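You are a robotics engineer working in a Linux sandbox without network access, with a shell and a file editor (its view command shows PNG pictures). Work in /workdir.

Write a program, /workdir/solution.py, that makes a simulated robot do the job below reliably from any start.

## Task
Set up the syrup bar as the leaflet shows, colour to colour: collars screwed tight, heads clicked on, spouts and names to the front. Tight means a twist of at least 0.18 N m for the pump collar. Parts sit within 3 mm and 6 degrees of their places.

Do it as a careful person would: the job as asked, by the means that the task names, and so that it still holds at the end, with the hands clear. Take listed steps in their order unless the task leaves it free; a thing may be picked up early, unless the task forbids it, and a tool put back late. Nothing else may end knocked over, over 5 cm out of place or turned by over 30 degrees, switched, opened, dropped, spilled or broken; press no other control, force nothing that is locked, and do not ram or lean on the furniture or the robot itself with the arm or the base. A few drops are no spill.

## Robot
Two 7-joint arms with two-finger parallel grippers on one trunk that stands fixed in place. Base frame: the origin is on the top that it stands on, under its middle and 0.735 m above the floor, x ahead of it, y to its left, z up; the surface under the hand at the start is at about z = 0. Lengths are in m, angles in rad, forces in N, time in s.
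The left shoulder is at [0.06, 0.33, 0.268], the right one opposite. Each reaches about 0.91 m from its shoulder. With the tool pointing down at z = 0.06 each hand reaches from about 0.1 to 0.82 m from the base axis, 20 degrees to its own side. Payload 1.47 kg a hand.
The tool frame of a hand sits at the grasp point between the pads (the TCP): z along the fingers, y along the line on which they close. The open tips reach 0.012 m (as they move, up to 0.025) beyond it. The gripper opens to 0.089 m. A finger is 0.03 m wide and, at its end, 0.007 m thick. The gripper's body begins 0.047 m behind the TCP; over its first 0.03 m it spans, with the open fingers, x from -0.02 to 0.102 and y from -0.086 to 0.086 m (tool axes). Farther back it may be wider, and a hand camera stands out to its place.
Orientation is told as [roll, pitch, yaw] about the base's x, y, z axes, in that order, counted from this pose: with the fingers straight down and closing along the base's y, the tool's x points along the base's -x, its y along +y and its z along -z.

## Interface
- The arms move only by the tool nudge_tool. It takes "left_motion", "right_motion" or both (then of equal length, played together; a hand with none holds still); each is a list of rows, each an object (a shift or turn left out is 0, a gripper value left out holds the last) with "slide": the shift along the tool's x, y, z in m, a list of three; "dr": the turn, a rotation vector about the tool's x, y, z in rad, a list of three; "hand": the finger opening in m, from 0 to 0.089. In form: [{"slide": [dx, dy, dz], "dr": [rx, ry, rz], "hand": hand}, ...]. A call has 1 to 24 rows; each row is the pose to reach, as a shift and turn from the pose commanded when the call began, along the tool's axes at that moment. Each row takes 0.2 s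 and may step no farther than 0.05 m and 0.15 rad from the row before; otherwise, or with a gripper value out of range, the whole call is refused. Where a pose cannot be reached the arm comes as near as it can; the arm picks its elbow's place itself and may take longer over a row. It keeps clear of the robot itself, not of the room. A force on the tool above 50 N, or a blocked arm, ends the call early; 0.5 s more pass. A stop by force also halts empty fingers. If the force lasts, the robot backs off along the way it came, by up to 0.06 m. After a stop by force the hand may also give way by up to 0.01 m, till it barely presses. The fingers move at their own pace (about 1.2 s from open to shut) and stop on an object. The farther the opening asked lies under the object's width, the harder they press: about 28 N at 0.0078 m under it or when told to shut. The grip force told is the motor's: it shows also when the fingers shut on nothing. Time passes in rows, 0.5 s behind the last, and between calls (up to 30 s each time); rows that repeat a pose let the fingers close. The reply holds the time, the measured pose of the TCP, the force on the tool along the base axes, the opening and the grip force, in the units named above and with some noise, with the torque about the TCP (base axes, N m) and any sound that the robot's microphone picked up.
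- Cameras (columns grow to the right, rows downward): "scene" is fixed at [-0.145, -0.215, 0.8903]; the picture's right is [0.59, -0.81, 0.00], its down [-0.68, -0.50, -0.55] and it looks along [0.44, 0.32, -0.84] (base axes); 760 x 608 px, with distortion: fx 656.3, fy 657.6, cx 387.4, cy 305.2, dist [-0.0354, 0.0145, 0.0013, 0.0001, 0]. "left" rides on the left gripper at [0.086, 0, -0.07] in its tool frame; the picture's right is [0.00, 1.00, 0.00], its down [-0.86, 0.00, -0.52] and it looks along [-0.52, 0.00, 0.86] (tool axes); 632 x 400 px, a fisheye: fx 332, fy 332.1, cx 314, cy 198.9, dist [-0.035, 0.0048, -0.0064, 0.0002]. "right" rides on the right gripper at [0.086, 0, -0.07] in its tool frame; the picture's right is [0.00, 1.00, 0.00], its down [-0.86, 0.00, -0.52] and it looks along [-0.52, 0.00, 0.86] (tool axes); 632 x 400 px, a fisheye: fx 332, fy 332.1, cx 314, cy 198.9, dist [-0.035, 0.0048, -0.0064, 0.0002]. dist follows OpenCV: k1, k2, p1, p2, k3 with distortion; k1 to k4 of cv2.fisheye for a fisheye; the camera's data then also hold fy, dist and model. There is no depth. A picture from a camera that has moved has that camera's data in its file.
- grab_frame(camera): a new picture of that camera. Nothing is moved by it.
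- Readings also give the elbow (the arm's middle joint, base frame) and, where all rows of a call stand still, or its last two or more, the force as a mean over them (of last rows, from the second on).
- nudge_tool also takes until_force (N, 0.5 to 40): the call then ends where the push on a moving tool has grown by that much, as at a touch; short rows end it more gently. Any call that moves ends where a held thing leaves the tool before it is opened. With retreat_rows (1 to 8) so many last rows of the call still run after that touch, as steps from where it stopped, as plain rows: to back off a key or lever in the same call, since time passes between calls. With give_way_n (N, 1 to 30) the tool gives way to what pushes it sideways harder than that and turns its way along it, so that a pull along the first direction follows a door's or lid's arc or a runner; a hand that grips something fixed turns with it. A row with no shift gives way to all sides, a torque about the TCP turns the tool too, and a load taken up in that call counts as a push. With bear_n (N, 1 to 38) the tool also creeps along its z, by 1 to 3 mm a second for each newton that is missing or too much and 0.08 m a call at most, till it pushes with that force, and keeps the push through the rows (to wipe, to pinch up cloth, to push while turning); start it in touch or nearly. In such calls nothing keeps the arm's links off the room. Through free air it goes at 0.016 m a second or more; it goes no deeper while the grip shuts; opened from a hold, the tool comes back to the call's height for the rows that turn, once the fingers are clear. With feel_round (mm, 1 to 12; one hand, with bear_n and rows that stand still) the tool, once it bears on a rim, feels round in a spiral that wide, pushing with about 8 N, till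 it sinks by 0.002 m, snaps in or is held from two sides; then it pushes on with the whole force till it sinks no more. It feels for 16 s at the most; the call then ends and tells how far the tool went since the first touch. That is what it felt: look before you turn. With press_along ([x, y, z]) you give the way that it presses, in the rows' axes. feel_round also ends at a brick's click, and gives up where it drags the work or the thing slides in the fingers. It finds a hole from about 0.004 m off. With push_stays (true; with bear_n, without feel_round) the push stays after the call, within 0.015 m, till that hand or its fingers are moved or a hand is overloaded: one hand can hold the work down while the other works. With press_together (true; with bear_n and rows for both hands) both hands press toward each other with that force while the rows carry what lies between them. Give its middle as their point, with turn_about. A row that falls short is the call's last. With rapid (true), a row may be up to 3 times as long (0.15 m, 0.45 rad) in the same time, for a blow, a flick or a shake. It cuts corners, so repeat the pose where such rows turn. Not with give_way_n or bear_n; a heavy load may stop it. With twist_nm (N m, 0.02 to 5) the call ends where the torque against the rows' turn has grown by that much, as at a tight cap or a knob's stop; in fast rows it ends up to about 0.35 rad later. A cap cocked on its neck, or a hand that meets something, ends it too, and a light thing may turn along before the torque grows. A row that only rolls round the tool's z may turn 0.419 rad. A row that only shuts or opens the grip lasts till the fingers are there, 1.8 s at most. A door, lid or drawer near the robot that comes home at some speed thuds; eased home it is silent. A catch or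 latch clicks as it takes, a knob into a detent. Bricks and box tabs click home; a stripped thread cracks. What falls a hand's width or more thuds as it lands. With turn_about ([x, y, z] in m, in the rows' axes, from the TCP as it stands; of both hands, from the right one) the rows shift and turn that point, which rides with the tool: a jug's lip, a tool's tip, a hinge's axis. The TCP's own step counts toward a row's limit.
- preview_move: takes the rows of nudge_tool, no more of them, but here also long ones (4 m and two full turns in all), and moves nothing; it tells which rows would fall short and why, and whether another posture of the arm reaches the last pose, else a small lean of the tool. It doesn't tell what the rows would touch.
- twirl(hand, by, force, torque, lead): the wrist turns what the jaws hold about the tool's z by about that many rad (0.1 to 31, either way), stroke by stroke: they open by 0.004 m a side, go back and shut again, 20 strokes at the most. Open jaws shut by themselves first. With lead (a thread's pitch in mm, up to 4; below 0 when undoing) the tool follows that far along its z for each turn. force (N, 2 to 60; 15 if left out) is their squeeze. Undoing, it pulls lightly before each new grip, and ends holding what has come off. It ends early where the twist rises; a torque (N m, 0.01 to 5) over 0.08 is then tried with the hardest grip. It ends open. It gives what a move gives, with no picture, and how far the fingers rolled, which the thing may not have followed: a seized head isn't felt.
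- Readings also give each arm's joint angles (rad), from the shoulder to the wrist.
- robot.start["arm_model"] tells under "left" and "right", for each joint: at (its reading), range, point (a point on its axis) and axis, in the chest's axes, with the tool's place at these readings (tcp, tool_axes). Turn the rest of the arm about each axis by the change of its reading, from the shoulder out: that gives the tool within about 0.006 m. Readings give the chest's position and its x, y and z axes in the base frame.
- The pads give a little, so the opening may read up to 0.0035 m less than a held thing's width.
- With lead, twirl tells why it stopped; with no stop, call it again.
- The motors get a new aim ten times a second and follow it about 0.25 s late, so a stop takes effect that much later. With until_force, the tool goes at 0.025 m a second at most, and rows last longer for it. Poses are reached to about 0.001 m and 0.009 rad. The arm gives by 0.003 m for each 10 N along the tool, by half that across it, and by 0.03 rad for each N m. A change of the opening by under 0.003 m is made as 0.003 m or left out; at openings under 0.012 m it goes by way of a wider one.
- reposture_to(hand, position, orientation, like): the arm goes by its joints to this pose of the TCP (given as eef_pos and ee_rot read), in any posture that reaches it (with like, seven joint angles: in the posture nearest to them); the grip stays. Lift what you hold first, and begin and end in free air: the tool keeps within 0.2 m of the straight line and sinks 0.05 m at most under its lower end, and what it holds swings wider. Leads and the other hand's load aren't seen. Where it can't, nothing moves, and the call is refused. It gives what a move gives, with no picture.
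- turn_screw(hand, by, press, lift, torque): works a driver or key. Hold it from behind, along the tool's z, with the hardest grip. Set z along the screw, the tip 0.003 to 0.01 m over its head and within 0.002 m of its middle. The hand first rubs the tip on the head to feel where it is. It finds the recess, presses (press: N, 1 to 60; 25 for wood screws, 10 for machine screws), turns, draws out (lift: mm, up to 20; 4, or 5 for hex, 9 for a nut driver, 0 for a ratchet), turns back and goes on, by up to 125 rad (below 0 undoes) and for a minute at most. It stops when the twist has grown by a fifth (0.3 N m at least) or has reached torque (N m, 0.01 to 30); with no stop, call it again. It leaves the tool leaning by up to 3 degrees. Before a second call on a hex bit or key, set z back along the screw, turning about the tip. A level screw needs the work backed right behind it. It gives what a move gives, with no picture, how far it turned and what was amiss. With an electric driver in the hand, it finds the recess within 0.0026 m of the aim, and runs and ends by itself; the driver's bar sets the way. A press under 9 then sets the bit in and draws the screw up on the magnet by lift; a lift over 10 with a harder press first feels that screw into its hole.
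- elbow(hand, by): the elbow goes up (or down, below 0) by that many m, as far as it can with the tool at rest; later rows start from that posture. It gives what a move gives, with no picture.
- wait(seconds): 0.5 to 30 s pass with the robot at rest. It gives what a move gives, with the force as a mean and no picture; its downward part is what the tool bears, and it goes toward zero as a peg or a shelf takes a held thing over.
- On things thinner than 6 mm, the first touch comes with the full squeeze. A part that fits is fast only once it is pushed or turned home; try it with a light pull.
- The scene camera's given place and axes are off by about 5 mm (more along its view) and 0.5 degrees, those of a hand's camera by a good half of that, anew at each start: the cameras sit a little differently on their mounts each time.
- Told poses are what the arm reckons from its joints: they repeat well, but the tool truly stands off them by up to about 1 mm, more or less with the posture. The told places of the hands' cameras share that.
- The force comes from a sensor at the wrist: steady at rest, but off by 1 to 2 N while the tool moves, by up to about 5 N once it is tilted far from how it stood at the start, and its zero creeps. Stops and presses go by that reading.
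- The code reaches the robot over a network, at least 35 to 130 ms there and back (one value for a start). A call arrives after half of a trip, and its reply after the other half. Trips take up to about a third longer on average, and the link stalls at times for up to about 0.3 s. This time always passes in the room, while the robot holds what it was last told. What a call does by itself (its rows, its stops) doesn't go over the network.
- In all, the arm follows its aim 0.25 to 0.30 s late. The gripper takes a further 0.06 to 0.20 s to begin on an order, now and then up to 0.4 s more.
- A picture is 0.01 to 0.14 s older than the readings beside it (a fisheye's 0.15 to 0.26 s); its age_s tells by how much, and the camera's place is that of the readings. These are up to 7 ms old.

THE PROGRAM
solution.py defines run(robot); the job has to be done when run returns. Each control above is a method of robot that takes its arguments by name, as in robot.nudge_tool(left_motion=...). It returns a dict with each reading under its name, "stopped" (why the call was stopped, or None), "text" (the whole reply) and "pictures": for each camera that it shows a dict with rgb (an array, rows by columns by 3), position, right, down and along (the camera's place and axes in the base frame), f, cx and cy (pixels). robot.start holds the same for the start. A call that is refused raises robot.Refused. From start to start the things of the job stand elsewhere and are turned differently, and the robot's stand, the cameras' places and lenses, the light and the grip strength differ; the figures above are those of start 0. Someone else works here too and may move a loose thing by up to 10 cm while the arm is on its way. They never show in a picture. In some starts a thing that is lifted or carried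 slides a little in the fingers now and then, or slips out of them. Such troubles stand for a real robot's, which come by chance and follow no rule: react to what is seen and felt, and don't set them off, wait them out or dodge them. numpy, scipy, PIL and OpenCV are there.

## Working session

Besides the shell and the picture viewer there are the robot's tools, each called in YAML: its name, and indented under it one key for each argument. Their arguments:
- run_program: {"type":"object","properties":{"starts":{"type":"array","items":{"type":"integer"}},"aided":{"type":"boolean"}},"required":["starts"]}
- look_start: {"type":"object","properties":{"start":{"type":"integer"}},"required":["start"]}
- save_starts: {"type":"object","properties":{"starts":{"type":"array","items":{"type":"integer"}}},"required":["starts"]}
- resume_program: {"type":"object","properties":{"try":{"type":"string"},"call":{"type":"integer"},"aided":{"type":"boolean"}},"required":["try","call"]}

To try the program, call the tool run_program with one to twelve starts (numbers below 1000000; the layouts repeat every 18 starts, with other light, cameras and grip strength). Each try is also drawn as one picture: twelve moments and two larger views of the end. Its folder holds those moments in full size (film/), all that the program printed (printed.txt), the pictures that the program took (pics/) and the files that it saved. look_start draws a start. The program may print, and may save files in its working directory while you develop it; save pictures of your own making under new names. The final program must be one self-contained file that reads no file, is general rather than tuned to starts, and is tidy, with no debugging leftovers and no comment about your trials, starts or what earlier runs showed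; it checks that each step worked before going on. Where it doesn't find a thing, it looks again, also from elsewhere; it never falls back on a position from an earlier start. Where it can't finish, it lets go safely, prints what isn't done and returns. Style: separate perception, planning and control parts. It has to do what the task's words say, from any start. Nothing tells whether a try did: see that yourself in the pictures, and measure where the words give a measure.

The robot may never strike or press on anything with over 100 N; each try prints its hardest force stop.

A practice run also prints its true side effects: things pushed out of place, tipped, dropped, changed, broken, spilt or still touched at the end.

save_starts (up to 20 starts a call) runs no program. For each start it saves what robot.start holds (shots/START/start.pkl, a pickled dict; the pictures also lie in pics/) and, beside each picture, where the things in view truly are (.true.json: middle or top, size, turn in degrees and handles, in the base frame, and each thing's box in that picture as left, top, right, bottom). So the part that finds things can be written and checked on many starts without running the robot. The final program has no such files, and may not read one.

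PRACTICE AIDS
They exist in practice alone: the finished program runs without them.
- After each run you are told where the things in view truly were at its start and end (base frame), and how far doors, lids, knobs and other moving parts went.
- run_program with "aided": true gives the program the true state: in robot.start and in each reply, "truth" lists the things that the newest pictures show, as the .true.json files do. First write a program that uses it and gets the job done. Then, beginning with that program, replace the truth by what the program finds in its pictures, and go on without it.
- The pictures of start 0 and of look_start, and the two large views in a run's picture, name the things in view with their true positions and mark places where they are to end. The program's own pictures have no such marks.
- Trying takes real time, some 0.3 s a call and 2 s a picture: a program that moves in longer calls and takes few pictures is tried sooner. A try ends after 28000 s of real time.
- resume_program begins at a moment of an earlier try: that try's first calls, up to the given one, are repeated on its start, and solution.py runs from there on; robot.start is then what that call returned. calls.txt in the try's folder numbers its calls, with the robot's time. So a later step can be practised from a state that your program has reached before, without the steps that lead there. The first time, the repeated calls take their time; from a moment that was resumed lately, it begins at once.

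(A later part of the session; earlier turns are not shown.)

```bash
cd /workdir && cat src/h_hands.py
```

```text
# ======================================================================================
# Control: both arms getting about, looking and handling things
# ======================================================================================

# Where the hands look round from: side, the tool's x, y, z, and the direction from it to its camera.
LOOKOUTS = (('left', 0.36, 0.2, 0.4, 0.0), ('right', 0.36, -0.2, 0.4, 0.0), ('left', 0.3, 0.25, 0.38, -1.6),
            ('left', 0.33, 0.33, 0.36, -2.1), ('left', 0.36, 0.45, 0.38, 0.3), ('left', 0.24, 0.42, 0.36, 1.6),
            ('left', 0.3, 0.1, 0.28, -0.6), ('right', 0.3, -0.25, 0.36, -1.3), ('right', 0.25, -0.1, 0.3, 2.8),
            ('right', 0.3, 0.05, 0.36, 1.4), ('right', 0.33, 0.05, 0.28, 0.2))
# Tries at a seat: towards the hand's camera, along the closing line, and about the upright.
AIMS = ((0, 0, 0), (0, 0, 0), (0.0015, 0, 0), (-0.0015, 0, 0), (0, 0.0015, 0.044), (0, -0.0015, -0.044))
GUARD = 9               # N; ends a move that should touch nothing
BOTTLE_WEIGHT = 1.2     # N, at the least
STEM_FORCE = 18         # N, at the most, to slide a head on to its stem
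CLICK_FORCE = 42        # N, at the most, to click it home
CADDY_RELIEF = 11       # N taken off the caddy's weight to slide it; it is too heavy to be lifted
TWIST = 0.25            # N m; the task asks for 0.18
THREAD_PITCH = 3        # mm


class Hands:
    """The two arms at work in a scene, which they keep up to date."""

    def __init__(self, robot, scene):
        self.robot, self.scene = robot, scene
        self.arms = {side: Arm(robot, side) for side in SIDES}
        self.errand = None      # the side and the tool pose that the last travel was for

    # ---- getting about

    def now(self):
        return {side: arm.joints for side, arm in self.arms.items()}

    def busy(self):
        return next((arm for arm in self.arms.values() if arm.hold), None)

    def travel(self, arm, postures):
        """Goes to the last of the postures, with the other arm clear of all of them."""
        self.errand = arm.side, tool_at(arm.side, postures[0])
        for each in self.arms.values():
            each.rise()
        paths = plan_travel(arm.side, postures, self.scene.things, arm.riding(), self.now())
        if paths is None:
            raise Trouble(f'the {arm.side} arm has no clear way')
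        self.arms[other(arm.side)].follow(paths[0])
        arm.follow(paths[1])

    def sidestep(self, arm, distances):
        idle = self.arms[other(arm.side)]
        tool = plan_sidestep(arm.side, arm.pose, self.scene.things, arm.riding(), idle.joints, distances)
        DBG.say('sidestep', ((tool - arm.pose)[:3, 3] * 1000).round())  #D
        arm.move(tool, step=0.006, until_force=GUARD)

    def recover(self):
        """Brings the hands up, holding nothing but a part that is still on its way."""
        if self.errand:
            self.scene.snags.append(Thing('snag', *self.errand))
        for arm in self.arms.values():
            arm.rest()
            if arm.hold and arm.hold.part.pose is not None:
                arm.hold = None
            elif arm.hold and not arm.still_holds():
                self.scene.upset.add(arm.hold.part)
                arm.hold = None
            if not arm.hold and arm.is_low():
                arm.grip(min(arm.gap + 0.015, WIDE_OPEN))
        for _, arm in itertools.product(range(3), self.arms.values()):
            try:
                arm.rise()
            except Trouble:
                self.sidestep(arm, (0.025, 0.05))

    # ---- looking

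    def look(self, arm):
        arm.rest()
        reply = self.robot.grab_frame(camera=arm.side)
        DBG.reply(reply)  #D
        view = view_from(reply['pictures'][arm.side], arm.side, self.arms)
        self.scene.follow_rack(view)
        return view

    def look_from(self, side, x, y, z, bearing, lean=0.0):
        """The view from a high place, in a list that is empty if the hand can't go there."""
        arm, things = self.arms[side], self.scene.things
        for each in self.arms.values():
            each.rise()
        postures, price = Space(side, things, arm.riding()).rate([[tool_down(x, y, z, bearing + np.pi, lean)]])
        if np.isinf(price[0]) or not plan_travel(side, postures[0], things, arm.riding(), self.now()):
            return []
        self.travel(arm, postures[0])
        return [self.look(arm)]

    def survey(self):
        scene = self.scene
        views = [view_from(picture, camera, self.arms) for camera, picture in self.robot.start['pictures'].items()]
        scene.find_room(views)
        for arm in self.arms.values():
            arm.go(raised(arm.pose, max(0.36 - arm.pose[2, 3], 0.01)))
        for lookout in LOOKOUTS:
            views += self.look_from(*lookout)
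            scene.find_room(views)
        views = [view for view in views if view.fisheye]
        scene.survey(views, [arm.mount for arm in self.arms.values()])
        scene.find_room(views)
        DBG.survey(self)  #D

    def look_round(self, part, spot):
        """Close views of a spot from three sides, from high enough to clear the part that may be there."""
        things, fingers, views = self.scene.things, finger_balls(WIDE_OPEN), []
        low = spot[2] + 0.06 + np.ptp(part.corners, axis=0).max() / 2
        places = list(itertools.product((0, 0.06, 0.14), (0, 0.06), (0, -0.5, 0.5)))
        for bearing in np.pi + np.array([-2.1, 0, 2.1]):
            tools = [tool_down(*spot[:2], low + up, bearing + turn + np.pi) @ pose_of((back, 0, 0))
                     for up, back, turn in places]
            ways = sorted(reaches(tools, things, fingers), key=lambda way: way.price + 0.1 * way.choice)
            way = next((way for way in ways if has_room(way, things, fingers, self.now())), None)
            if way:
                arm = self.arms[way.side]
                self.travel(arm, way.postures)
                arm.grip(WIDE_OPEN)
                arm.move(tools[way.choice], step=0.02, until_force=GUARD)
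                views.append(self.look(arm))
        return views

    def search(self):
        """Looks round until nothing is missing, beginning where it was last seen."""
        scene, views = self.scene, []
        held = [arm.hold.part for arm in self.arms.values() if arm.hold]
        lost = [thing for thing in scene.missing() if thing not in held]
        near = next((scene.last_seen[thing][:2, 3] for thing in lost if thing in scene.last_seen), np.zeros(2))
        for lookout in sorted(LOOKOUTS, key=lambda lookout: length(lookout[1:3] - near)):
            if not lost:
                return
            views += self.look_from(*lookout)
            for thing in lost if len(views) > 1 else ():
                if thing not in scene.upset:
                    scene.find(thing, views, RECOGNISED + 0.15 * (len(views) < 5))
                    DBG.found(thing)  #D
            lost = [thing for thing in lost if thing.pose is None]
        if lost and not held:
            self.search_fallen(views)

    def search_fallen(self, views):
        """Takes a close look at the spots where the views show the colours of missing parts."""
        scene = self.scene
        scene.lose(*scene.gone([thing for thing in scene.loose if thing.pose is not None], views))
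        for part in scene.missing() if scene.caddy.pose is not None else ():
            for spot in scene.landing_spots(part, views):
                DBG.say('spot', part, spot.round(3), round(part.score, 2))  #D
                scene.recognise(part, spot, self.look_round(part, spot))
                DBG.found(part)  #D
                if part.pose is not None:
                    scene.upset.add(part)
                    break

    def inspect(self, arm, body, views):
        """Adds a view, and refits what the hand holds and the things that it is about to meet."""
        scene, hold, view = self.scene, arm.hold, self.look(arm)
        views.append(view)
        if hold:
            if not arm.still_holds():
                raise Trouble(f'the {hold.part} has left the fingers')
            if hold.doubts(scene.track_held(hold, arm.pose, view)):
                hold.in_doubt = True
                raise Trouble(f'the {hold.part} seems to have slipped in the fingers')
        near = [thing for thing in scene.loose if thing.pose is not None and thing not in body
                and not scene.is_seated(thing) and length((thing.pose - arm.pose)[:2, 3]) < 0.25]
        lost = scene.gone(near, [view]) + ([] if not body or scene.refit(body, views) else body)
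        if lost:
            scene.lose(*lost)
            raise Trouble('not where it was: ' + names(lost))
        return view

    def show(self, arm):
        """Holds a part out for the other hand's camera, to see from two sides how it lies in the fingers."""
        hold, helper, towards = arm.hold, self.arms[other(arm.side)], MIRROR[arm.side]
        helper.grip(WIDE_OPEN)
        lean = np.clip(upright_lean(hold.in_hand), -0.55, 0.55)
        self.look_from(arm.side, 0.28, -0.08 * towards, 0.38, 0.7 * towards, lean)
        views = self.look_from(helper.side, 0.28, 0.11 * towards, 0.38, np.pi / 2 * towards, -0.6) + [self.look(arm)]
        self.locate(arm, views)
        hold.agreement = min(self.scene.track_held(hold, arm.pose, views[-1]), 0.75 * hold.agreement)
        hold.in_doubt = False

    def locate(self, arm, views):
        if not arm.still_holds() or not self.scene.locate_held(arm.hold, arm.pose, views):
            arm.hold.misses += 1
            raise Trouble(f'the {arm.hold.part} is not seen in the fingers')

    # ---- handling

    def take(self, transfer, beside=()):
        """Closes a hand on a thing, looking at it, and at the things beside it, again on the way down."""
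        thing, grip, grasp = transfer.thing, transfer.grip, transfer.grasp
        arm, fingers, views = self.arms[transfer.pick.side], finger_balls(grip.opening), []
        body = [thing, *beside] if thing in self.scene.loose else []
        if abs(arm.gap - grip.opening) > 0.003:
            arm.rise()
            arm.grip(grip.opening)
        self.travel(arm, transfer.pick.postures)
        sunk = carry(thing.pose, thing.corners)[:, 2].max() - (thing.pose @ grasp)[2, 3] + fingertip(grip.opening)
        for move, height, step, force in ((arm.go, sunk + 0.015, 0.02, GUARD), (arm.move, 0, 0.003, 5)):
            self.inspect(arm, body, views)
            if not reaches([thing.pose @ grasp], self.scene.others(thing), fingers, sides=[arm.side]):
                raise Trouble(f'there is no room for the hand at the {thing}')
            move(raised(thing.pose @ grasp, height), step=step, until_force=force)
        self.inspect(arm, body, views)
        if apart(arm.pose, thing.pose @ grasp) > 0.004:
            raise Trouble(f'the {thing} is not between the fingers')
        arm.grip(grip.squeeze)
        DBG.note('took', thing, arm)  #D
        if abs(arm.gap - grip.width) > 0.003:
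            raise Trouble(f'the fingers did not close on the {thing}')
        return arm

    def pick(self, transfer):
        part, arm = transfer.thing, self.take(transfer)
        in_hand = gripped(part.kind, transfer.grip, inverse(arm.pose) @ part.pose, transfer.grasp)
        arm.hold = Hold(part, transfer.grip, in_hand, transfer.put and (transfer.pick.postures, arm.pose))
        axis = part.pose[:3, 2]
        self.scene.lose(part)
        if part in self.scene.upset and part.kind == 'pump' and axis[2] > 0.7:      # its tube may stick in a hole
            arm.move(shifted(arm.pose, GRIPS['pump'].entry * axis), step=0.006, until_force=GUARD)
        arm.go(raised(arm.pose, 0.03), step=0.006)
        if part in self.scene.upset:        # it may lie against or under something
            self.sidestep(arm, (0, 0.03, 0.06, 0.12))
        arm.rise()
        DBG.picked(arm)  #D
        return arm

    def pass_on(self, giver):
        """Hands a part to the other hand, which takes it by another end; returns that arm."""
        scene, hold, part, taker = self.scene, giver.hold, giver.hold.part, self.arms[other(giver.side)]
        meeting = plan_pass(part, hold.grip, hold.in_hand, scene.seat(part), scene.things, giver.side, self.now())
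        if meeting is None:
            hold.misses += 1
            raise Trouble(f'the other hand cannot take the {part} as it is held')
        taker.rise()
        taker.grip(meeting.grip.opening)
        self.travel(giver, meeting.postures[giver.side][:1])
        space = Space(taker.side, scene.things, taker.riding(), giver.joints, giver.riding())
        path = space.path(taker.joints, meeting.postures[taker.side][-1])
        if path is None:
            raise Trouble(f'the {taker.side} arm has no clear way')
        taker.follow(path)
        empty, opening = taker, meeting.grip.opening
        try:
            self.close_in(giver, taker, meeting)
            taker.hold, giver.hold = Hold(part, meeting.grip, inverse(taker.pose) @ giver.pose @ hold.in_hand), None
            taker.hold.in_doubt = True
            empty, opening = giver, hold.grip.opening
        finally:
            empty.grip(opening)
            empty.move(empty.pose @ pose_of((0, 0, -STAND_OFF)), step=0.008)
        return taker

    def close_in(self, giver, taker, meeting):
        """Brings the fingers of one hand round the part in the other, and shuts them."""
        hold, views = giver.hold, [self.look(giver)]
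        for back, step in ((0.045, 0.015), (0, 0.003)):
            views.append(self.look(taker))
            self.locate(giver, views)
            goal = giver.pose @ hold.in_hand @ meeting.grasp
            ours, theirs = hand_balls(meeting.grip, meeting.grasp), hand_balls(hold.grip, inverse(hold.in_hand))
            room = gaps_between(ours[:, :3], ours[:, 3], theirs).min()
            if length(turn_of(inverse(goal) @ taker.pose)) > 0.5 or room < -0.001:
                raise Trouble(f'the {hold.part} lies otherwise in the fingers than it seemed')
            taker.go(goal @ pose_of((0, 0, -back)), step=step, until_force=6)
        taker.grip(meeting.grip.squeeze)
        DBG.note('passed', hold.part, taker)  #D
        if abs(taker.gap - meeting.grip.width) > 0.003:
            hold.misses += 1
            raise Trouble(f'the other hand did not close on the {hold.part}')

    def put_back(self, arm):
        """Sets the held part down where this hand took it from, or else on a free spot."""
        hold = arm.hold
        way = hold.way_back or plan_set_down(hold.part, hold.in_hand, arm.gap, self.scene.things, arm.side)
        if way is None:
            raise Trouble(f'there is no room to set the {hold.part} down')
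        postures, tool = way
        self.travel(arm, postures)
        arm.go(raised(tool, arm.pose[2, 3] - tool[2, 3]))
        if not arm.move(raised(tool, 0.025), step=0.01, until_force=5):
            arm.move(raised(tool, -0.02), step=0.002, until_force=4)
        arm.release(hold.part)

    def set_aside(self, transfer, goal):
        arm = self.pick(transfer)
        arm.hold.way_back = transfer.put.postures, tool_at(arm.side, transfer.put.postures[0])
        self.scene.last_seen[transfer.thing] = goal
        self.put_back(arm)

    def put(self, arm):
        """Sets the held part on its seat, and keeps hold of it."""
        scene, hold, part, views = self.scene, arm.hold, arm.hold.part, []
        grip, supports = GRIPS[part.kind], scene.supports(part)
        if hold.in_doubt:
            self.show(arm)
        way = plan_put(part, hold.in_hand, scene.seat(part), scene.things, arm.side, self.now())
        if way is None:
            hold.misses, hold.grip = hold.misses + 1, hold.grip._replace(fits=())
            raise Trouble(f'the {part} cannot be brought to its place as it is held')

        def aim_at(forward=0, sideways=0, yaw=0):
            tool = scene.seat(part) @ flat_pose(0, 0, grip.fits[way.choice] + yaw) @ inverse(hold.in_hand)
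            return shifted(tool, level_axes(tool)[:, :2] @ (forward, sideways))

        self.travel(arm, way.postures)
        self.inspect(arm, supports, views)
        above = raised(aim_at(), grip.entry + 0.008)
        if arm.move(above, step=0.02, until_force=GUARD) or apart(arm.pose, above) > 0.008:
            hold.misses += 3
            raise Trouble(f'something is in the way of the {part}')
        for offset in AIMS[:None if hold.misses else 2]:
            view = self.inspect(arm, supports, views[:1])
            if part.kind == 'card':
                scene.fit_slot(part, view)
            if self.lower(arm, aim_at(*offset)):
                part.pose = raised(scene.seat(part) @ flat_pose(0, 0, grip.fits[way.choice]), grip.proud)
                return
        hold.misses, hold.in_doubt = hold.misses + 1, True
        raise Trouble(f'the {part} does not go in')

    def lower(self, arm, aim):
        """One try at a seat; tells whether the held part went in. If not, the hand is above the seat again."""
        part, idle, pushed = arm.hold.part, arm.force, np.zeros(3)
        grip = GRIPS[part.kind]
        deep_enough = aim[2, 3] + grip.proud + grip.spare
        arm.go(raised(aim, grip.entry + 0.004), step=0.002)
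        DBG.note('over', part, arm)  #D
        stopped = grip.entry > 0.04 and arm.move(raised(aim, 0.03), step=0.004, until_force=grip.force)
        stopped = stopped or arm.move(raised(aim, -0.005 - 0.0006 * grip.force), step=0.0015, until_force=grip.force)
        DBG.note(f'down {(arm.pose - aim)[2, 3] * 1000:.1f} {bool(stopped)}', part, arm)  #D
        if stopped and arm.still_holds() and deep_enough <= arm.pose[2, 3] < aim[2, 3] + 0.03:
            if part.kind == 'head':
                pushed, _ = arm.press(idle, STEM_FORCE, deep_enough - grip.spare / 2)
            else:
                arm.feel_down()
            DBG.note(f'felt {(arm.pose - aim)[2, 3] * 1000:.1f}', part, arm)  #D
        if not arm.still_holds():
            raise Trouble(f'the {part} has left the fingers')
        reached = arm.pose
        if stopped and reached[2, 3] < deep_enough:
            return True
        arm.push(-pushed * UP)
        arm.go(raised(reached, aim[2, 3] + grip.entry + 0.008 - reached[2, 3]), step=0.01)
        if part.kind in ('pump', 'collar', 'head') and (idle - arm.rest())[2] > BOTTLE_WEIGHT:
            DBG.note('STUCK', part, arm)  #D
            arm.move(reached, step=0.002, until_force=grip.force)       # it is on, and has lifted the bottle
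            return True
        return False

    def drag(self, transfer, goal):
        """Takes hold of a thing and slides or turns it to the goal without lifting it."""
        scene, thing = self.scene, transfer.thing
        self.travel(self.arms[transfer.pick.side], np.vstack([transfer.put.postures, transfer.pick.postures]))
        start, arm = thing.pose, self.take(transfer)
        scene.homes.setdefault(thing, thing.pose)
        in_hand = inverse(arm.pose) @ thing.pose
        feel = {'bear_n': CADDY_RELIEF, 'press_along': [0, 0, -1]} if thing is scene.caddy else {'until_force': 15}
        arm.move(shifted(goal, (thing.pose - start)[:3, 3]) @ inverse(in_hand), step=0.003, **feel)
        thing.pose = levelled(arm.pose @ in_hand, start[2, 3])
        DBG.note(f'dragged {goal[:2, 3].round(3)} {np.degrees(yaw_of(goal)):.0f}', thing, arm)  #D
        arm.release(thing)
        return arm

    def tighten(self, collar, arm):
        """Screws a collar down, with the hand that holds it if that holds it well and can turn there."""
        scene = self.scene
        if arm and (apart(arm.pose @ arm.hold.in_hand, collar.pose) > 0.004
                    or not can_twirl(arm.side, arm.joints, scene.others(collar), self.now()[other(arm.side)])):
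            arm.release(collar)
            arm = None
        if arm is None:
            transfer = plan_twirl(collar, scene.things, self.now())
            if transfer is None:
                raise Trouble(f'no hand can turn the {collar}')
            arm = self.take(transfer, scene.supports(collar))
        reply = arm.twirl(by=20, force=20, torque=TWIST, lead=THREAD_PITCH)
        DBG.note(f'twirl {reply["stopped"]} {reply.get("fingers rolled")} {reply.get("heard")}', collar, arm)  #D
        arm.release(collar)
        if 'torque asked' not in str(reply['stopped']):
            raise Trouble(f'the {collar} did not come tight')
        collar.pose = scene.seat(collar)
        return arm

    def click(self, head):
        """Presses a head home with the shut fingertips."""
        way, home = plan_press(self.scene.seat(head), self.scene.others(head), self.now())
        if way is None:
            raise Trouble(f'no hand can press the {head}')
        arm = self.arms[way.side]
        arm.rise()
        arm.grip(0)
        self.travel(arm, way.postures)
        arm.go(raised(home, 0.016), step=0.01, until_force=GUARD)
        idle = arm.rest()
        arm.move(home, step=0.0015, until_force=4)
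        pushed, snapped = arm.press(idle, CLICK_FORCE, home[2, 3] - 0.004)
        clicked = snapped or abs(arm.pose[2, 3] - home[2, 3]) < 0.0015 and (arm.force - idle)[2] > CLICK_FORCE
        DBG.note(f'press {(arm.pose - home)[2, 3] * 1000:.1f} {snapped}', head, arm)  #D
        arm.push(0.012 * UP - pushed)
        arm.grip(0.07)
        if not clicked:
            raise Trouble(f'the {head} did not click')
        head.pose = self.scene.seat(head)
        return arm
```

```bash
cd /workdir && cat src/i_job.py
```

```text
# ======================================================================================
# The job
# ======================================================================================

PLACE_TOLERANCE, SPOUT_TOLERANCE = 0.003, np.radians(4)
MOST_TROUBLES = 40


class Job:
    """The leaflet's steps, each checked and tried again where it went wrong."""

    def __init__(self, robot):
        self.scene = Scene()
        self.hands = Hands(robot, self.scene)
        self.done, self.clicked, self.troubles = set(), set(), 0

    def pending(self, kinds=KINDS):
        return [part for kind in kinds for part in self.scene.parts[kind].values()
                if part not in self.done or not self.scene.is_seated(part)]

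    def persist(self, step, *arguments, tries=12):
        """Does a step, after each trouble anew; tells whether it was done."""
        self.scene.snags.clear()
        for _ in range(tries):
            try:
                step(*arguments)
                DBG.snap(self)  #D
                return True
            except Trouble as trouble:
                print(f'Trouble: {trouble}')
                DBG.trouble(self)  #D
                self.troubles += 1
                if self.troubles > MOST_TROUBLES:
                    raise
            with contextlib.suppress(Trouble):
                self.hands.recover()
        return False

    def verify(self, part, view, proud=0.0):
        """Checks that the view shows a part in its place."""
        scene = self.scene
        believed = part.pose
        if not scene.refit([part], [view], ON_ITS_SEAT):
            scene.lose(part)
            raise Trouble(f'the {part} is not seen in its place')
        error = inverse(raised(scene.seat(part), proud)) @ part.pose
        DBG.say(f'verify {(error[:3, 3] * 1000).round(1)} {np.degrees(wrap(yaw_of(error), np.pi / 2)):.1f}', part)  #D
        part.pose = pose_of(believed[:3, 3], part.pose[:3, :3])
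        if part.kind == 'bottle':
            scene.refit([part], [view])
        if part.kind == 'head' and abs(yaw_of(error)) > SPOUT_TOLERANCE:
            raise Trouble(f'the spout of the {part} is not to the front')
        if length(error[:3, 3]) > PLACE_TOLERANCE + proud:
            raise Trouble(f'the {part} does not sit well')

    def fit_head(self, head, arm):
        """Lets go of a head on its stem, or else turns its spout to the front; then clicks it on."""
        scene, hands = self.scene, self.hands
        if arm:
            arm.release(head)
        else:
            goal = pose_of(head.pose[:3, 3], scene.seat(head)[:3, :3])
            transfer = plan_transfer(head, goal, scene.things, hands.now())
            if transfer is None:
                raise Trouble(f'no hand can turn the {head}')
            arm = hands.drag(transfer, goal)
        if head not in self.clicked:
            self.verify(head, hands.look(arm), GRIPS['head'].proud)
            arm = hands.click(head)
            self.clicked.add(head)
        return arm

    def fetch(self, parts):
        """Picks up one of the parts: one that has fallen, or else the handiest."""
        scene, hands = self.scene, self.hands
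        found = [part for part in parts if part.pose is not None]
        fallen = [part for part in found if tilt_of(part.pose) > 0.1]
        for plan, group in ((plan_rescue, fallen), (plan_transfer, set(found) - set(fallen)), (plan_rescue, found)):
            transfers = [plan(part, scene.seat(part), scene.things, hands.now()) for part in found if part in group]
            if any(transfers):
                transfer = min(filter(None, transfers), key=lambda each: (each.thing not in scene.upset, each.price))
                self.done.discard(transfer.thing)
                self.clicked.discard(transfer.thing)
                return hands.pick(transfer)
        for part in found:
            in_stand = part.kind in scene.stands and part not in scene.upset
            transfer = not in_stand and plan_haul(part, scene.things, hands.now())
            if transfer:
                hands.put_back(hands.pick(transfer))
                raise Trouble(f'the {part} was hemmed in')
        scene.lose(*parts)
        raise Trouble('out of sight or reach: ' + names(parts))

    def advance(self, kinds):
        """Brings the next part to its place and fastens it."""
        scene, hands = self.scene, self.hands
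        arm = hands.busy()
        if arm and arm.hold.misses >= (5 if arm.hold.part.kind in scene.stands else 2):
            hands.put_back(arm)
        hands.search()
        if not any(map(scene.is_seated, scene.loose)):
            self.shift(plan_caddy_slide)
        arm, pending = hands.busy(), self.pending(kinds)
        if not pending:
            return
        parts = [part for part in pending if part.kind == pending[0].kind]
        if scene.caddy.pose is None or arm and arm.hold.part not in parts:
            if arm:
                hands.put_back(arm)
            raise Trouble('the work so far is not as it was')
        seated = [part for part in parts if scene.is_seated(part) and part.kind in ('collar', 'head')]
        if not arm and not seated:
            arm = self.fetch(parts)
        part = arm.hold.part if arm else seated[0]
        while arm and not arm.hold.grip.fits:
            arm = hands.pass_on(arm)
        if arm:
            hands.put(arm)
        if part.kind == 'collar':
            arm = hands.tighten(part, arm)
        elif part.kind == 'head':
            arm = self.fit_head(part, arm)
        else:
            arm.release(part)
        self.verify(part, hands.look(arm))
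        self.done.add(part)

    def assemble(self, kinds):
        while self.pending(kinds):
            if not self.persist(self.advance, kinds):
                raise Trouble('the next part could not be fitted')

    def shift(self, plan):
        """Slides the caddy or the rack, and sets parts aside, for as long as plan(scene, postures) asks for it."""
        scene, hands = self.scene, self.hands
        for _ in range(6):
            transfer, goal = plan(scene, hands.now()) or (None, None)
            if transfer is None:
                return
            if hands.busy():
                hands.put_back(hands.busy())
            elif transfer.thing.kind in KINDS:
                hands.set_aside(transfer, goal)
            else:
                hands.drag(transfer, goal)
                if transfer.thing is scene.caddy:
                    scene.lose(scene.caddy)
            hands.search()

    def look_over(self):
        """Looks at the whole bar; what is amiss becomes pending again."""
        scene, views = self.scene, []
        x, y, _ = carry(scene.caddy.pose, (0, -0.04, 0))
        for turn, side in itertools.product((0, 0.6, -0.6, 1.4, -1.4, np.pi), SIDES):
            views = views or self.hands.look_from(side, x, y, 0.29, yaw_of(scene.caddy.pose) - np.pi / 2 + turn)
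        for view in views:
            scene.lose(*scene.gone([part for part in self.done if part.pose is not None], [view]))
            for head in filter(scene.is_seated, scene.parts['head'].values()):
                scene.refit([head], [view])
                if abs(yaw_of(inverse(scene.caddy.pose) @ head.pose)) > 1.2 * SPOUT_TOLERANCE:
                    self.done.discard(head)

    def work(self):
        DBG.resume(self)  #D
        self.persist(self.hands.survey, tries=3)
        self.assemble(KINDS[:-1])
        self.persist(self.shift, plan_rack_slide, tries=3)
        try:
            self.assemble(KINDS)
            self.persist(self.look_over, tries=2)
            self.assemble(KINDS)
        finally:
            self.let_go()
            if not self.persist(self.shift, plan_rack_return, tries=3):
                print('Not done: the rack is not back in its place')

    def let_go(self):
        """Ends with the hands empty and clear of everything."""
        for _ in range(3):
            with contextlib.suppress(Trouble):
                self.hands.recover()
                if not self.hands.busy():
                    return
                self.hands.put_back(self.hands.busy())


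def run(robot):
    job = Job(robot)
    DBG.job = job  #D
    try:
        job.work()
    except Trouble as trouble:
        print(f'Giving up: {trouble}')
    job.let_go()
    print('Not done: ' + names(job.pending()) if job.pending() else 'The syrup bar is set up.')
    DBG.end()  #D
```

```bash
cd /workdir && cat src/e_scene.py
```

```text
# ======================================================================================
# Perception: what is known about the room
# ======================================================================================

def turns(count, period, origin=(0, 0, 0)):
    return [flat_pose(0, 0, k * period / count) @ pose_of(origin) for k in range(count)]


def facing_robot(pose):
    return pose @ flat_pose(0, 0, np.pi * (pose[:3, 1] @ pose[:3, 3] < 0))


# How things stand before they are picked up, in the order in which they are looked for.
RESTS = {'caddy': turns(72, 2 * np.pi, (0, -POCKET_Y, 0)), 'bottle': turns(6, np.pi / 2),
         'card': turns(18, np.pi, HOLDER_FLOOR * UP), 'head': turns(24, 2 * np.pi),
         'pump': turns(1, 0, RACK_TOP * UP), 'collar': turns(1, 0)}
# How parts come to lie when they have fallen: turns about their z, then about x, then about y (degrees).
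FALLS = {'bottle': [(0, 90, 0), (0, 65, 0), (0, 115, 0), (0, 30, 0), (0, 180, 0)],
         'pump': [(0, tilt, 0) for tilt in (85, 102, 65, 40, 125)],
         'collar': [(0, 90, 0), (0, 40, 0)],
         'head': [(0, 180, 0), (77, 83, 0), (-77, 83, 0)],
         'card': [(0, 90, 0), (0, 65, 0), (0, 90, 25), (0, 25, 0), (0, 90, 65)]}
ANY_WAY = (0.006, 0.006, 0.006, 0.15, 0.15, 0.15)
ON_ITS_FOOT = (0.006, 0.006, 0, 0, 0, 0.15)
NEARLY_KNOWN = (0.003, 0.003, 0, 0, 0, 0.08)
IN_ITS_ROW = (0.003, 0.003, 0, 0, 0, 0)
IN_THE_CADDY = (0.003, 0.003, 0, 0, 0, 0.02)
ON_ITS_SEAT = (0.002, 0.002, 0.003, 0, 0, 0.15)
HELD_FAST = (0.0006, 0.0005, 0.0005, 0, 0, 0)
SLID_DOWN = (0.0006, 0.0005, 0.002, 0, 0.01, 0)
SLIPPED = (0.003, 0.0005, 0.003, 0.005, 0.1, 0)
TWISTING = {'head': 0.05, 'card': 0.01}     # how far these may turn between the pads unnoticed
RECOGNISED, STILL_THERE = 0.4, 0.28      # the shares of an outline that have to show


class Scene:
    """The things in the room. Those that are not found, or are in a hand, have no pose."""

    def __init__(self):
        self.leaflet, self.caddy, self.rack, self.holder = map(Thing, ('leaflet', 'caddy', 'rack', 'holder'))
        self.walls = {facing: Thing('wall') for facing in (0, np.pi / 2, -np.pi / 2)}
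        self.parts = {kind: {colour: Thing(kind, colour) for colour in COLOURS} for kind in SEAT_HEIGHTS}
        self.loose = [self.caddy] + [part for kind in list(RESTS)[1:] for part in self.parts[kind].values()]
        self.fixtures = [self.leaflet, self.rack, self.holder, *self.walls.values()]
        self.stands = {'pump': self.rack, 'card': self.holder}
        self.last_seen = {}
        self.upset = set()  # parts that may have fallen over
        self.homes = {}     # where things stood before a hand slid them
        self.snags = []     # tool poses on the way to which the present step has gone wrong

    @property
    def things(self):
        return self.loose + self.fixtures + self.snags

    def others(self, thing):
        return [each for each in self.things if each is not thing]

    def supports(self, part):
        return [self.parts[kind][part.colour] for kind in BENEATH[part.kind]] or [self.caddy]

    def seat(self, part):
        """Where a part belongs: squared to the caddy, and in line with the parts beneath it."""
        seat, beneath = seat_of(part.kind, part.colour, self.caddy.pose), self.supports(part)[0]
        if beneath is not self.caddy:
            seat[:2, 3] = beneath.pose[:2, 3]
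        return seat

    def is_seated(self, thing):
        return self.caddy.pose is not None and is_at_seat(thing, self.caddy.pose)

    def lose(self, *things):
        for thing in things:
            if thing.pose is not None:
                self.last_seen[thing], thing.pose = thing.pose, None

    def missing(self):
        return [thing for thing in self.loose if thing.pose is None]

    def find_room(self, views):
        if self.leaflet.pose is None:
            anchors = itertools.product(np.arange(0.38, 0.63, 0.08), np.arange(-0.2, 0.3, 0.08),
                                        np.radians(np.arange(-114, -65, 4)))
            poses = [flat_pose(*anchor) for anchor in anchors]
            self.leaflet.pose = best_match(self.leaflet, views, [], poses, 0.048)[1]
        if self.leaflet.pose is not None:
            hand_views = [view for view in views if view.fisheye]
            adjust([self.leaflet], hand_views, [], (0.02, 0.02, 0, 0, 0, 0.1), reaches=(8, 4))
        for facing, wall in self.walls.items():
            wall.pose = find_wall(views, [self.leaflet], facing)

    def free_cells(self):
        """The cells of the table on which a thing that is not yet found may stand."""
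        cells = np.insert(TABLE_GRID[1::3, 1::3], 2, 0.015, axis=2)
        solid = [thing for thing in self.things if thing not in self.stands.values()]
        free = ((obstacles_of(solid).distance(cells) > 0.004)
                & (obstacles_of(self.walls.values()).distance(cells) > 0.02)
                & (gaps_between(cells, 0, FEET) > 0) & (cells[..., 0] > 0))
        return free.repeat(3, 0).repeat(3, 1)

    def find(self, thing, views, least=RECOGNISED):
        """Looks for a thing all over the table, where it was last seen and where it belongs."""
        thing.pose, best, rests = None, (0.0, None), RESTS[thing.kind]
        if thing is self.caddy and thing in self.last_seen:     # once filled, it looks alike both ways round
            rests = [rest for rest in rests if rest[:3, 0] @ self.last_seen[thing][:3, 0] > 0]
        spots = list(guesses(thing, views, self.things, rests, self.free_cells()))
        if thing in self.last_seen:
            spots.append([self.last_seen[thing]])
            if self.caddy.pose is not None:
                spots.append([seat_of(thing.kind, thing.colour, self.caddy.pose)])
        for poses in spots:
            thing.pose = best_match(thing, views, self.things, poses, 0.016)[1]
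            if thing.pose is not None:
                adjust([thing], views, self.things, ON_ITS_FOOT, reaches=(5, 3, 2))
                share, seen = support(thing, views, self.things)
                thing.score = share, seen  #D
                if share > least and seen > 0.5 and share * seen / (seen + 1) > best[0]:
                    best = share * seen / (seen + 1), thing.pose
        thing.pose = best[1]
        if thing.pose is not None:
            self.follow_up(thing)

    def follow_up(self, thing):
        """Places what goes with a thing that has been found: its stand, its load, or what it hides beneath it."""
        if thing.kind in self.stands:
            self.place_stand(thing.kind)
        if thing is self.caddy and thing in self.last_seen:
            for part in self.loose:
                if is_at_seat(part, self.last_seen[thing]):
                    part.pose = thing.pose @ inverse(self.last_seen[thing]) @ part.pose
        for beneath in self.supports(thing) if self.is_seated(thing) else ():
            if beneath.pose is None:
                beneath.pose = self.last_seen.get(beneath)

    def landing_spots(self, part, views):
        """Yields the points, near the table or near something on it, at which a fallen part may lie."""
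        heights = np.array([0.005, 0.02, 0.035, 0.055, 0.09, 0.115, 0.135, 0.175])
        cells = np.array([np.insert(TABLE_GRID[1::3, 1::3], 2, height, axis=2) for height in heights])
        bearers = obstacles_of(thing for thing in self.things if thing.kind not in ('wall', 'leaflet'))
        allowed = ((np.minimum(bearers.distance(cells), cells[..., 2]) < length(part.solids[0].half) + 0.01)
                   & (obstacles_of(self.walls.values()).distance(cells) > 0)
                   & (gaps_between(cells, 0, MAST_BALLS) > 0) & (cells[..., 0] > -0.03))
        return blobs(part, views, self.things, heights, allowed.repeat(3, 1).repeat(3, 2))

    def recognise(self, part, spot, views):
        """Finds a part near a spot, however it lies, in close views from several sides."""
        heights = np.arange(max(spot[2] - 0.04, 0.002), spot[2] + 0.04, 0.006)
        spot = next(blobs(part, views, self.things, heights, length(TABLE_GRID - spot[:2]) < 0.05), spot)
        falls = [pose_of(turn=Rotation.from_euler('zxy', fall, degrees=True).as_matrix()) for fall in FALLS[part.kind]]
        rests = [RESTS[part.kind][0]] + [raised(fall, -carry(fall, part.corners)[:, 2].min()) for fall in falls]
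        middle, best = part.solids[0].frame[:3, 3], (RECOGNISED, None)
        for rest, (slack, weight) in itertools.product(rests, ((ON_ITS_FOOT, 1.0), (ANY_WAY, 0.9))):
            poses = [turn @ rest for turn in turns(36, 2 * np.pi)]
            poses = [shifted(pose, (spot - carry(pose, middle)) * np.sign(slack[:3])) for pose in poses]
            part.pose = best_match(part, views, self.things, poses, 0.024)[1]
            if part.pose is not None:
                adjust([part], views, self.things, slack, reaches=(12, 9, 6, 4, 3, 2), pivot=pose_of(spot))
                share, seen = support(part, views, self.things)
                DBG.tried(part, share, seen)  #D
                if weight * share * seen / (seen + 0.2) > best[0]:
                    best = weight * share * seen / (seen + 0.2), part.pose
        part.pose = best[1]
        part.score = best[0]  #D
        if part.pose is not None:
            self.read_mark(part, views)

    def read_mark(self, part, views):
        """Settles which way round a card or a collar is; where the views don't tell, it stays as believed."""
        if part.kind in MARKS:
            poses = [part.pose] + [part.pose @ flip for flip in MARKS[part.kind].flips]
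            DBG.say('marks', part, np.round([pattern(part, pose, views, self.things) for pose in poses], 2))  #D
            part.pose = max(poses, key=lambda pose: pattern(part, pose, views, self.things))

    def read_spout(self, head, view):
        """Looks all round a head for its spout."""
        poses = [head.pose @ turn for turn in turns(120, 2 * np.pi)]
        head.pose = poses[evidence(head, poses, view, self.things).argmax()]

    def place_stand(self, kind):
        """The rack and the holder stand under their rows of three. Cards face the robot, square to their row."""
        stand = self.stands[kind]
        row = [part for part in self.parts[kind].values()
               if part.pose is not None and np.allclose(part.pose[2], RESTS[kind][0][2], atol=0.001)]
        spots = np.array([part.pose[:2, 3] for part in row])
        if len(row) == 3 and abs(cdist(spots, spots).max() - 2 * PITCH[kind]) < 0.015:
            along = np.linalg.svd(spots - spots.mean(0))[2][0]
            stand.pose = facing_robot(flat_pose(*spots.mean(0), np.arctan2(along[1], along[0])))
        for card in row if kind == 'card' else ():
            in_row = stand.pose is not None and abs((inverse(stand.pose) @ card.pose)[1, 3]) < 0.008
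            card.pose = pose_of(card.pose[:3, 3], stand.pose[:3, :3]) if in_row else facing_robot(card.pose)

    def survey(self, views, mounts):
        """Finds what is missing, then fits all things and the cameras' mounts together; twice over."""
        for least in (0.7 * RECOGNISED, RECOGNISED):
            for thing in self.loose:
                if thing.pose is None or support(thing, views, self.things)[0] < 0.5:
                    self.find(thing, views, least)
            adjust([thing for thing in self.loose if thing.pose is not None], views, self.things, ON_ITS_FOOT, mounts)
            for kind in self.stands:
                self.place_stand(kind)

    def refit(self, body, views, slack=None):
        """Fits things that stand together to close views; tells whether the newest view still shows them."""
        before = [thing.pose for thing in body]
        slack = slack or (IN_ITS_ROW if body[0].kind == 'card' else NEARLY_KNOWN)
        adjust(body, views, self.things, slack, reaches=(9, 6, 4, 3, 2, 2), pivot=pose_of(body[0].pose[:3, 3]))
        if body[0].kind == 'head' and self.is_seated(body[0]):
            self.read_spout(body[0], views[-1])
            adjust(body, views, self.things, slack, pivot=pose_of(body[0].pose[:3, 3]))
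        shares, seen = np.array([support(thing, views[-1:], self.things) for thing in body]).T
        DBG.fit(body, views, shares, seen)  #D
        if seen.max() > 0.25 and shares @ seen > STILL_THERE * seen.sum():
            return True
        for thing, pose in zip(body, before):
            thing.pose = pose
        return seen.max() <= 0.25

    def follow_rack(self, view):
        """Finds the rack anew if the view shows that it has been pushed."""
        if self.rack.pose is None or not self.gone([self.rack], [view]):
            return
        things = self.others(self.rack)
        poses = [self.rack.pose @ flat_pose(0, 0, angle) for angle in np.linspace(-0.5, 0.5, 11)]
        match = Thing('rack', pose=best_match(self.rack, [view], things, poses, 0.048)[1])
        if match.pose is not None:
            adjust([match], [view], things, ON_ITS_FOOT)
            share, seen = support(match, [view], things)
            if share > 0.5 and seen > 0.8:
                DBG.say('rack followed', (inverse(self.rack.pose) @ match.pose)[:2, 3].round(3), share)  #D
                self.homes.setdefault(self.rack, self.rack.pose)
                self.rack.pose = match.pose

    def fit_slot(self, card, view):
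        """Refines the caddy's pose by the slot of this card alone."""
        seat = self.seat(card)
        slot = Thing('slot', pose=seat)
        adjust([slot], [view], [], IN_THE_CADDY, reaches=(8, 6, 4, 3, 2), pivot=seat)
        DBG.say('   slot', ((inverse(seat) @ slot.pose)[:2, 3] * 1000).round(1))  #D
        self.caddy.pose = levelled(slot.pose @ inverse(seat) @ self.caddy.pose)

    def gone(self, things, views):
        """Those of the things that the views should show well and don't."""
        lost = []
        for thing in things:
            before = thing.pose
            adjust([thing], views, self.things, NEARLY_KNOWN, reaches=(6, 3))
            share, seen = support(thing, views, self.things)
            thing.pose = before
            if seen > 0.6 and share < 0.5 * STILL_THERE:
                lost.append(thing)
        return lost

    def fit_held(self, part, pads, views, slack, twisting):
        slack = slack[:5] + (twisting * TWISTING.get(part.kind, 0),)
        adjust([part], views, self.things, slack, reaches=(4, 3, 2, 2), pivot=pads)

    def confirm_held(self, hold, tool, view, slid):
        """The share of the outline that the hand's view confirms for a part slid down about this far; and the part."""
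        part = Thing(hold.part.kind, hold.part.colour, raised(tool @ hold.in_hand, -slid), held=True)
        self.fit_held(part, tool @ hold.pads(), [view], SLID_DOWN if slid else HELD_FAST, 1)
        outline = Outline(part, part.pose, view, scenery_for(part, view, self.things))
        ends = np.abs(outline.normals[:, 0]) < 0.85       # the edges along the fingers stay when it slips
        if ends.sum() < 20:                               # too much is hidden to tell
            return 0.0 if slid else hold.agreement, part
        miss, clear = outline.edges(3)
        return np.mean(((np.abs(miss) < 1.8) & (clear > 0.3))[ends]), part

    def track_held(self, hold, tool, view):
        """Refines a held part's pose, also where it has plainly slid down; returns how well the view confirms it."""
        agreement, part = self.confirm_held(hold, tool, view, 0)
        if hold.doubts(agreement) and part.kind != 'pump':      # from one side, a pump's swing looks like a slide
            slides = [self.confirm_held(hold, tool, view, slid) for slid in np.arange(0.003, 0.019, 0.002)]
            plain = [each for each in slides if each[0] > 0.72]
            agreement, part = max(plain, key=lambda each: each[0], default=(agreement, part))
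            DBG.say('   slid', np.round([each[0] for each in slides], 2))  #D
        DBG.fit([part], [view], [agreement], [0], 'held')  #D
        view.robot_solids = view.robot_solids + part.placed()
        hold.in_hand = inverse(tool) @ part.pose
        return agreement

    def locate_held(self, hold, tool, views):
        """Finds a part anew that may have slid, swung and twisted between the pads; tells whether it is seen."""
        part, pads = Thing(hold.part.kind, hold.part.colour, held=True), tool @ hold.pads()
        twists = np.linspace(-1, 1, 5) if part.kind in TWISTING else [0]
        best = STILL_THERE, None
        for slid, spans in ((0, (0.008,)), (0.01, (0.02, 0.008))):
            part.pose = shifted(tool @ hold.in_hand, slid * tool[:3, 2])
            for span in spans:
                slips = [pads @ pose_of(turn=(0, 30 * span * swing, 15 * span * twist)) @ inverse(pads) @ part.pose
                         for swing in np.linspace(-1, 1, int(1000 * span) + 1) for twist in twists]
                match = best_match(part, views, self.things, slips, span, tool[:3, [0, 2]].T)[1]
                part.pose = part.pose if match is None else match
            for _ in range(2):
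                self.fit_held(part, pads, views, SLIPPED, 5)
            best = max(best, (support(part, views, self.things)[0], part.pose), key=lambda each: each[0])
        part.pose = best[1]
        if part.pose is None:
            return False
        DBG.fit([part], views, *[support(part, [view], self.things)[:1] for view in (views[0], views[-1])], 'shown')  #D
        if hold.part in self.upset and part.kind == 'card':
            self.read_mark(part, views)
        hold.in_hand = inverse(tool) @ part.pose
        return True
```

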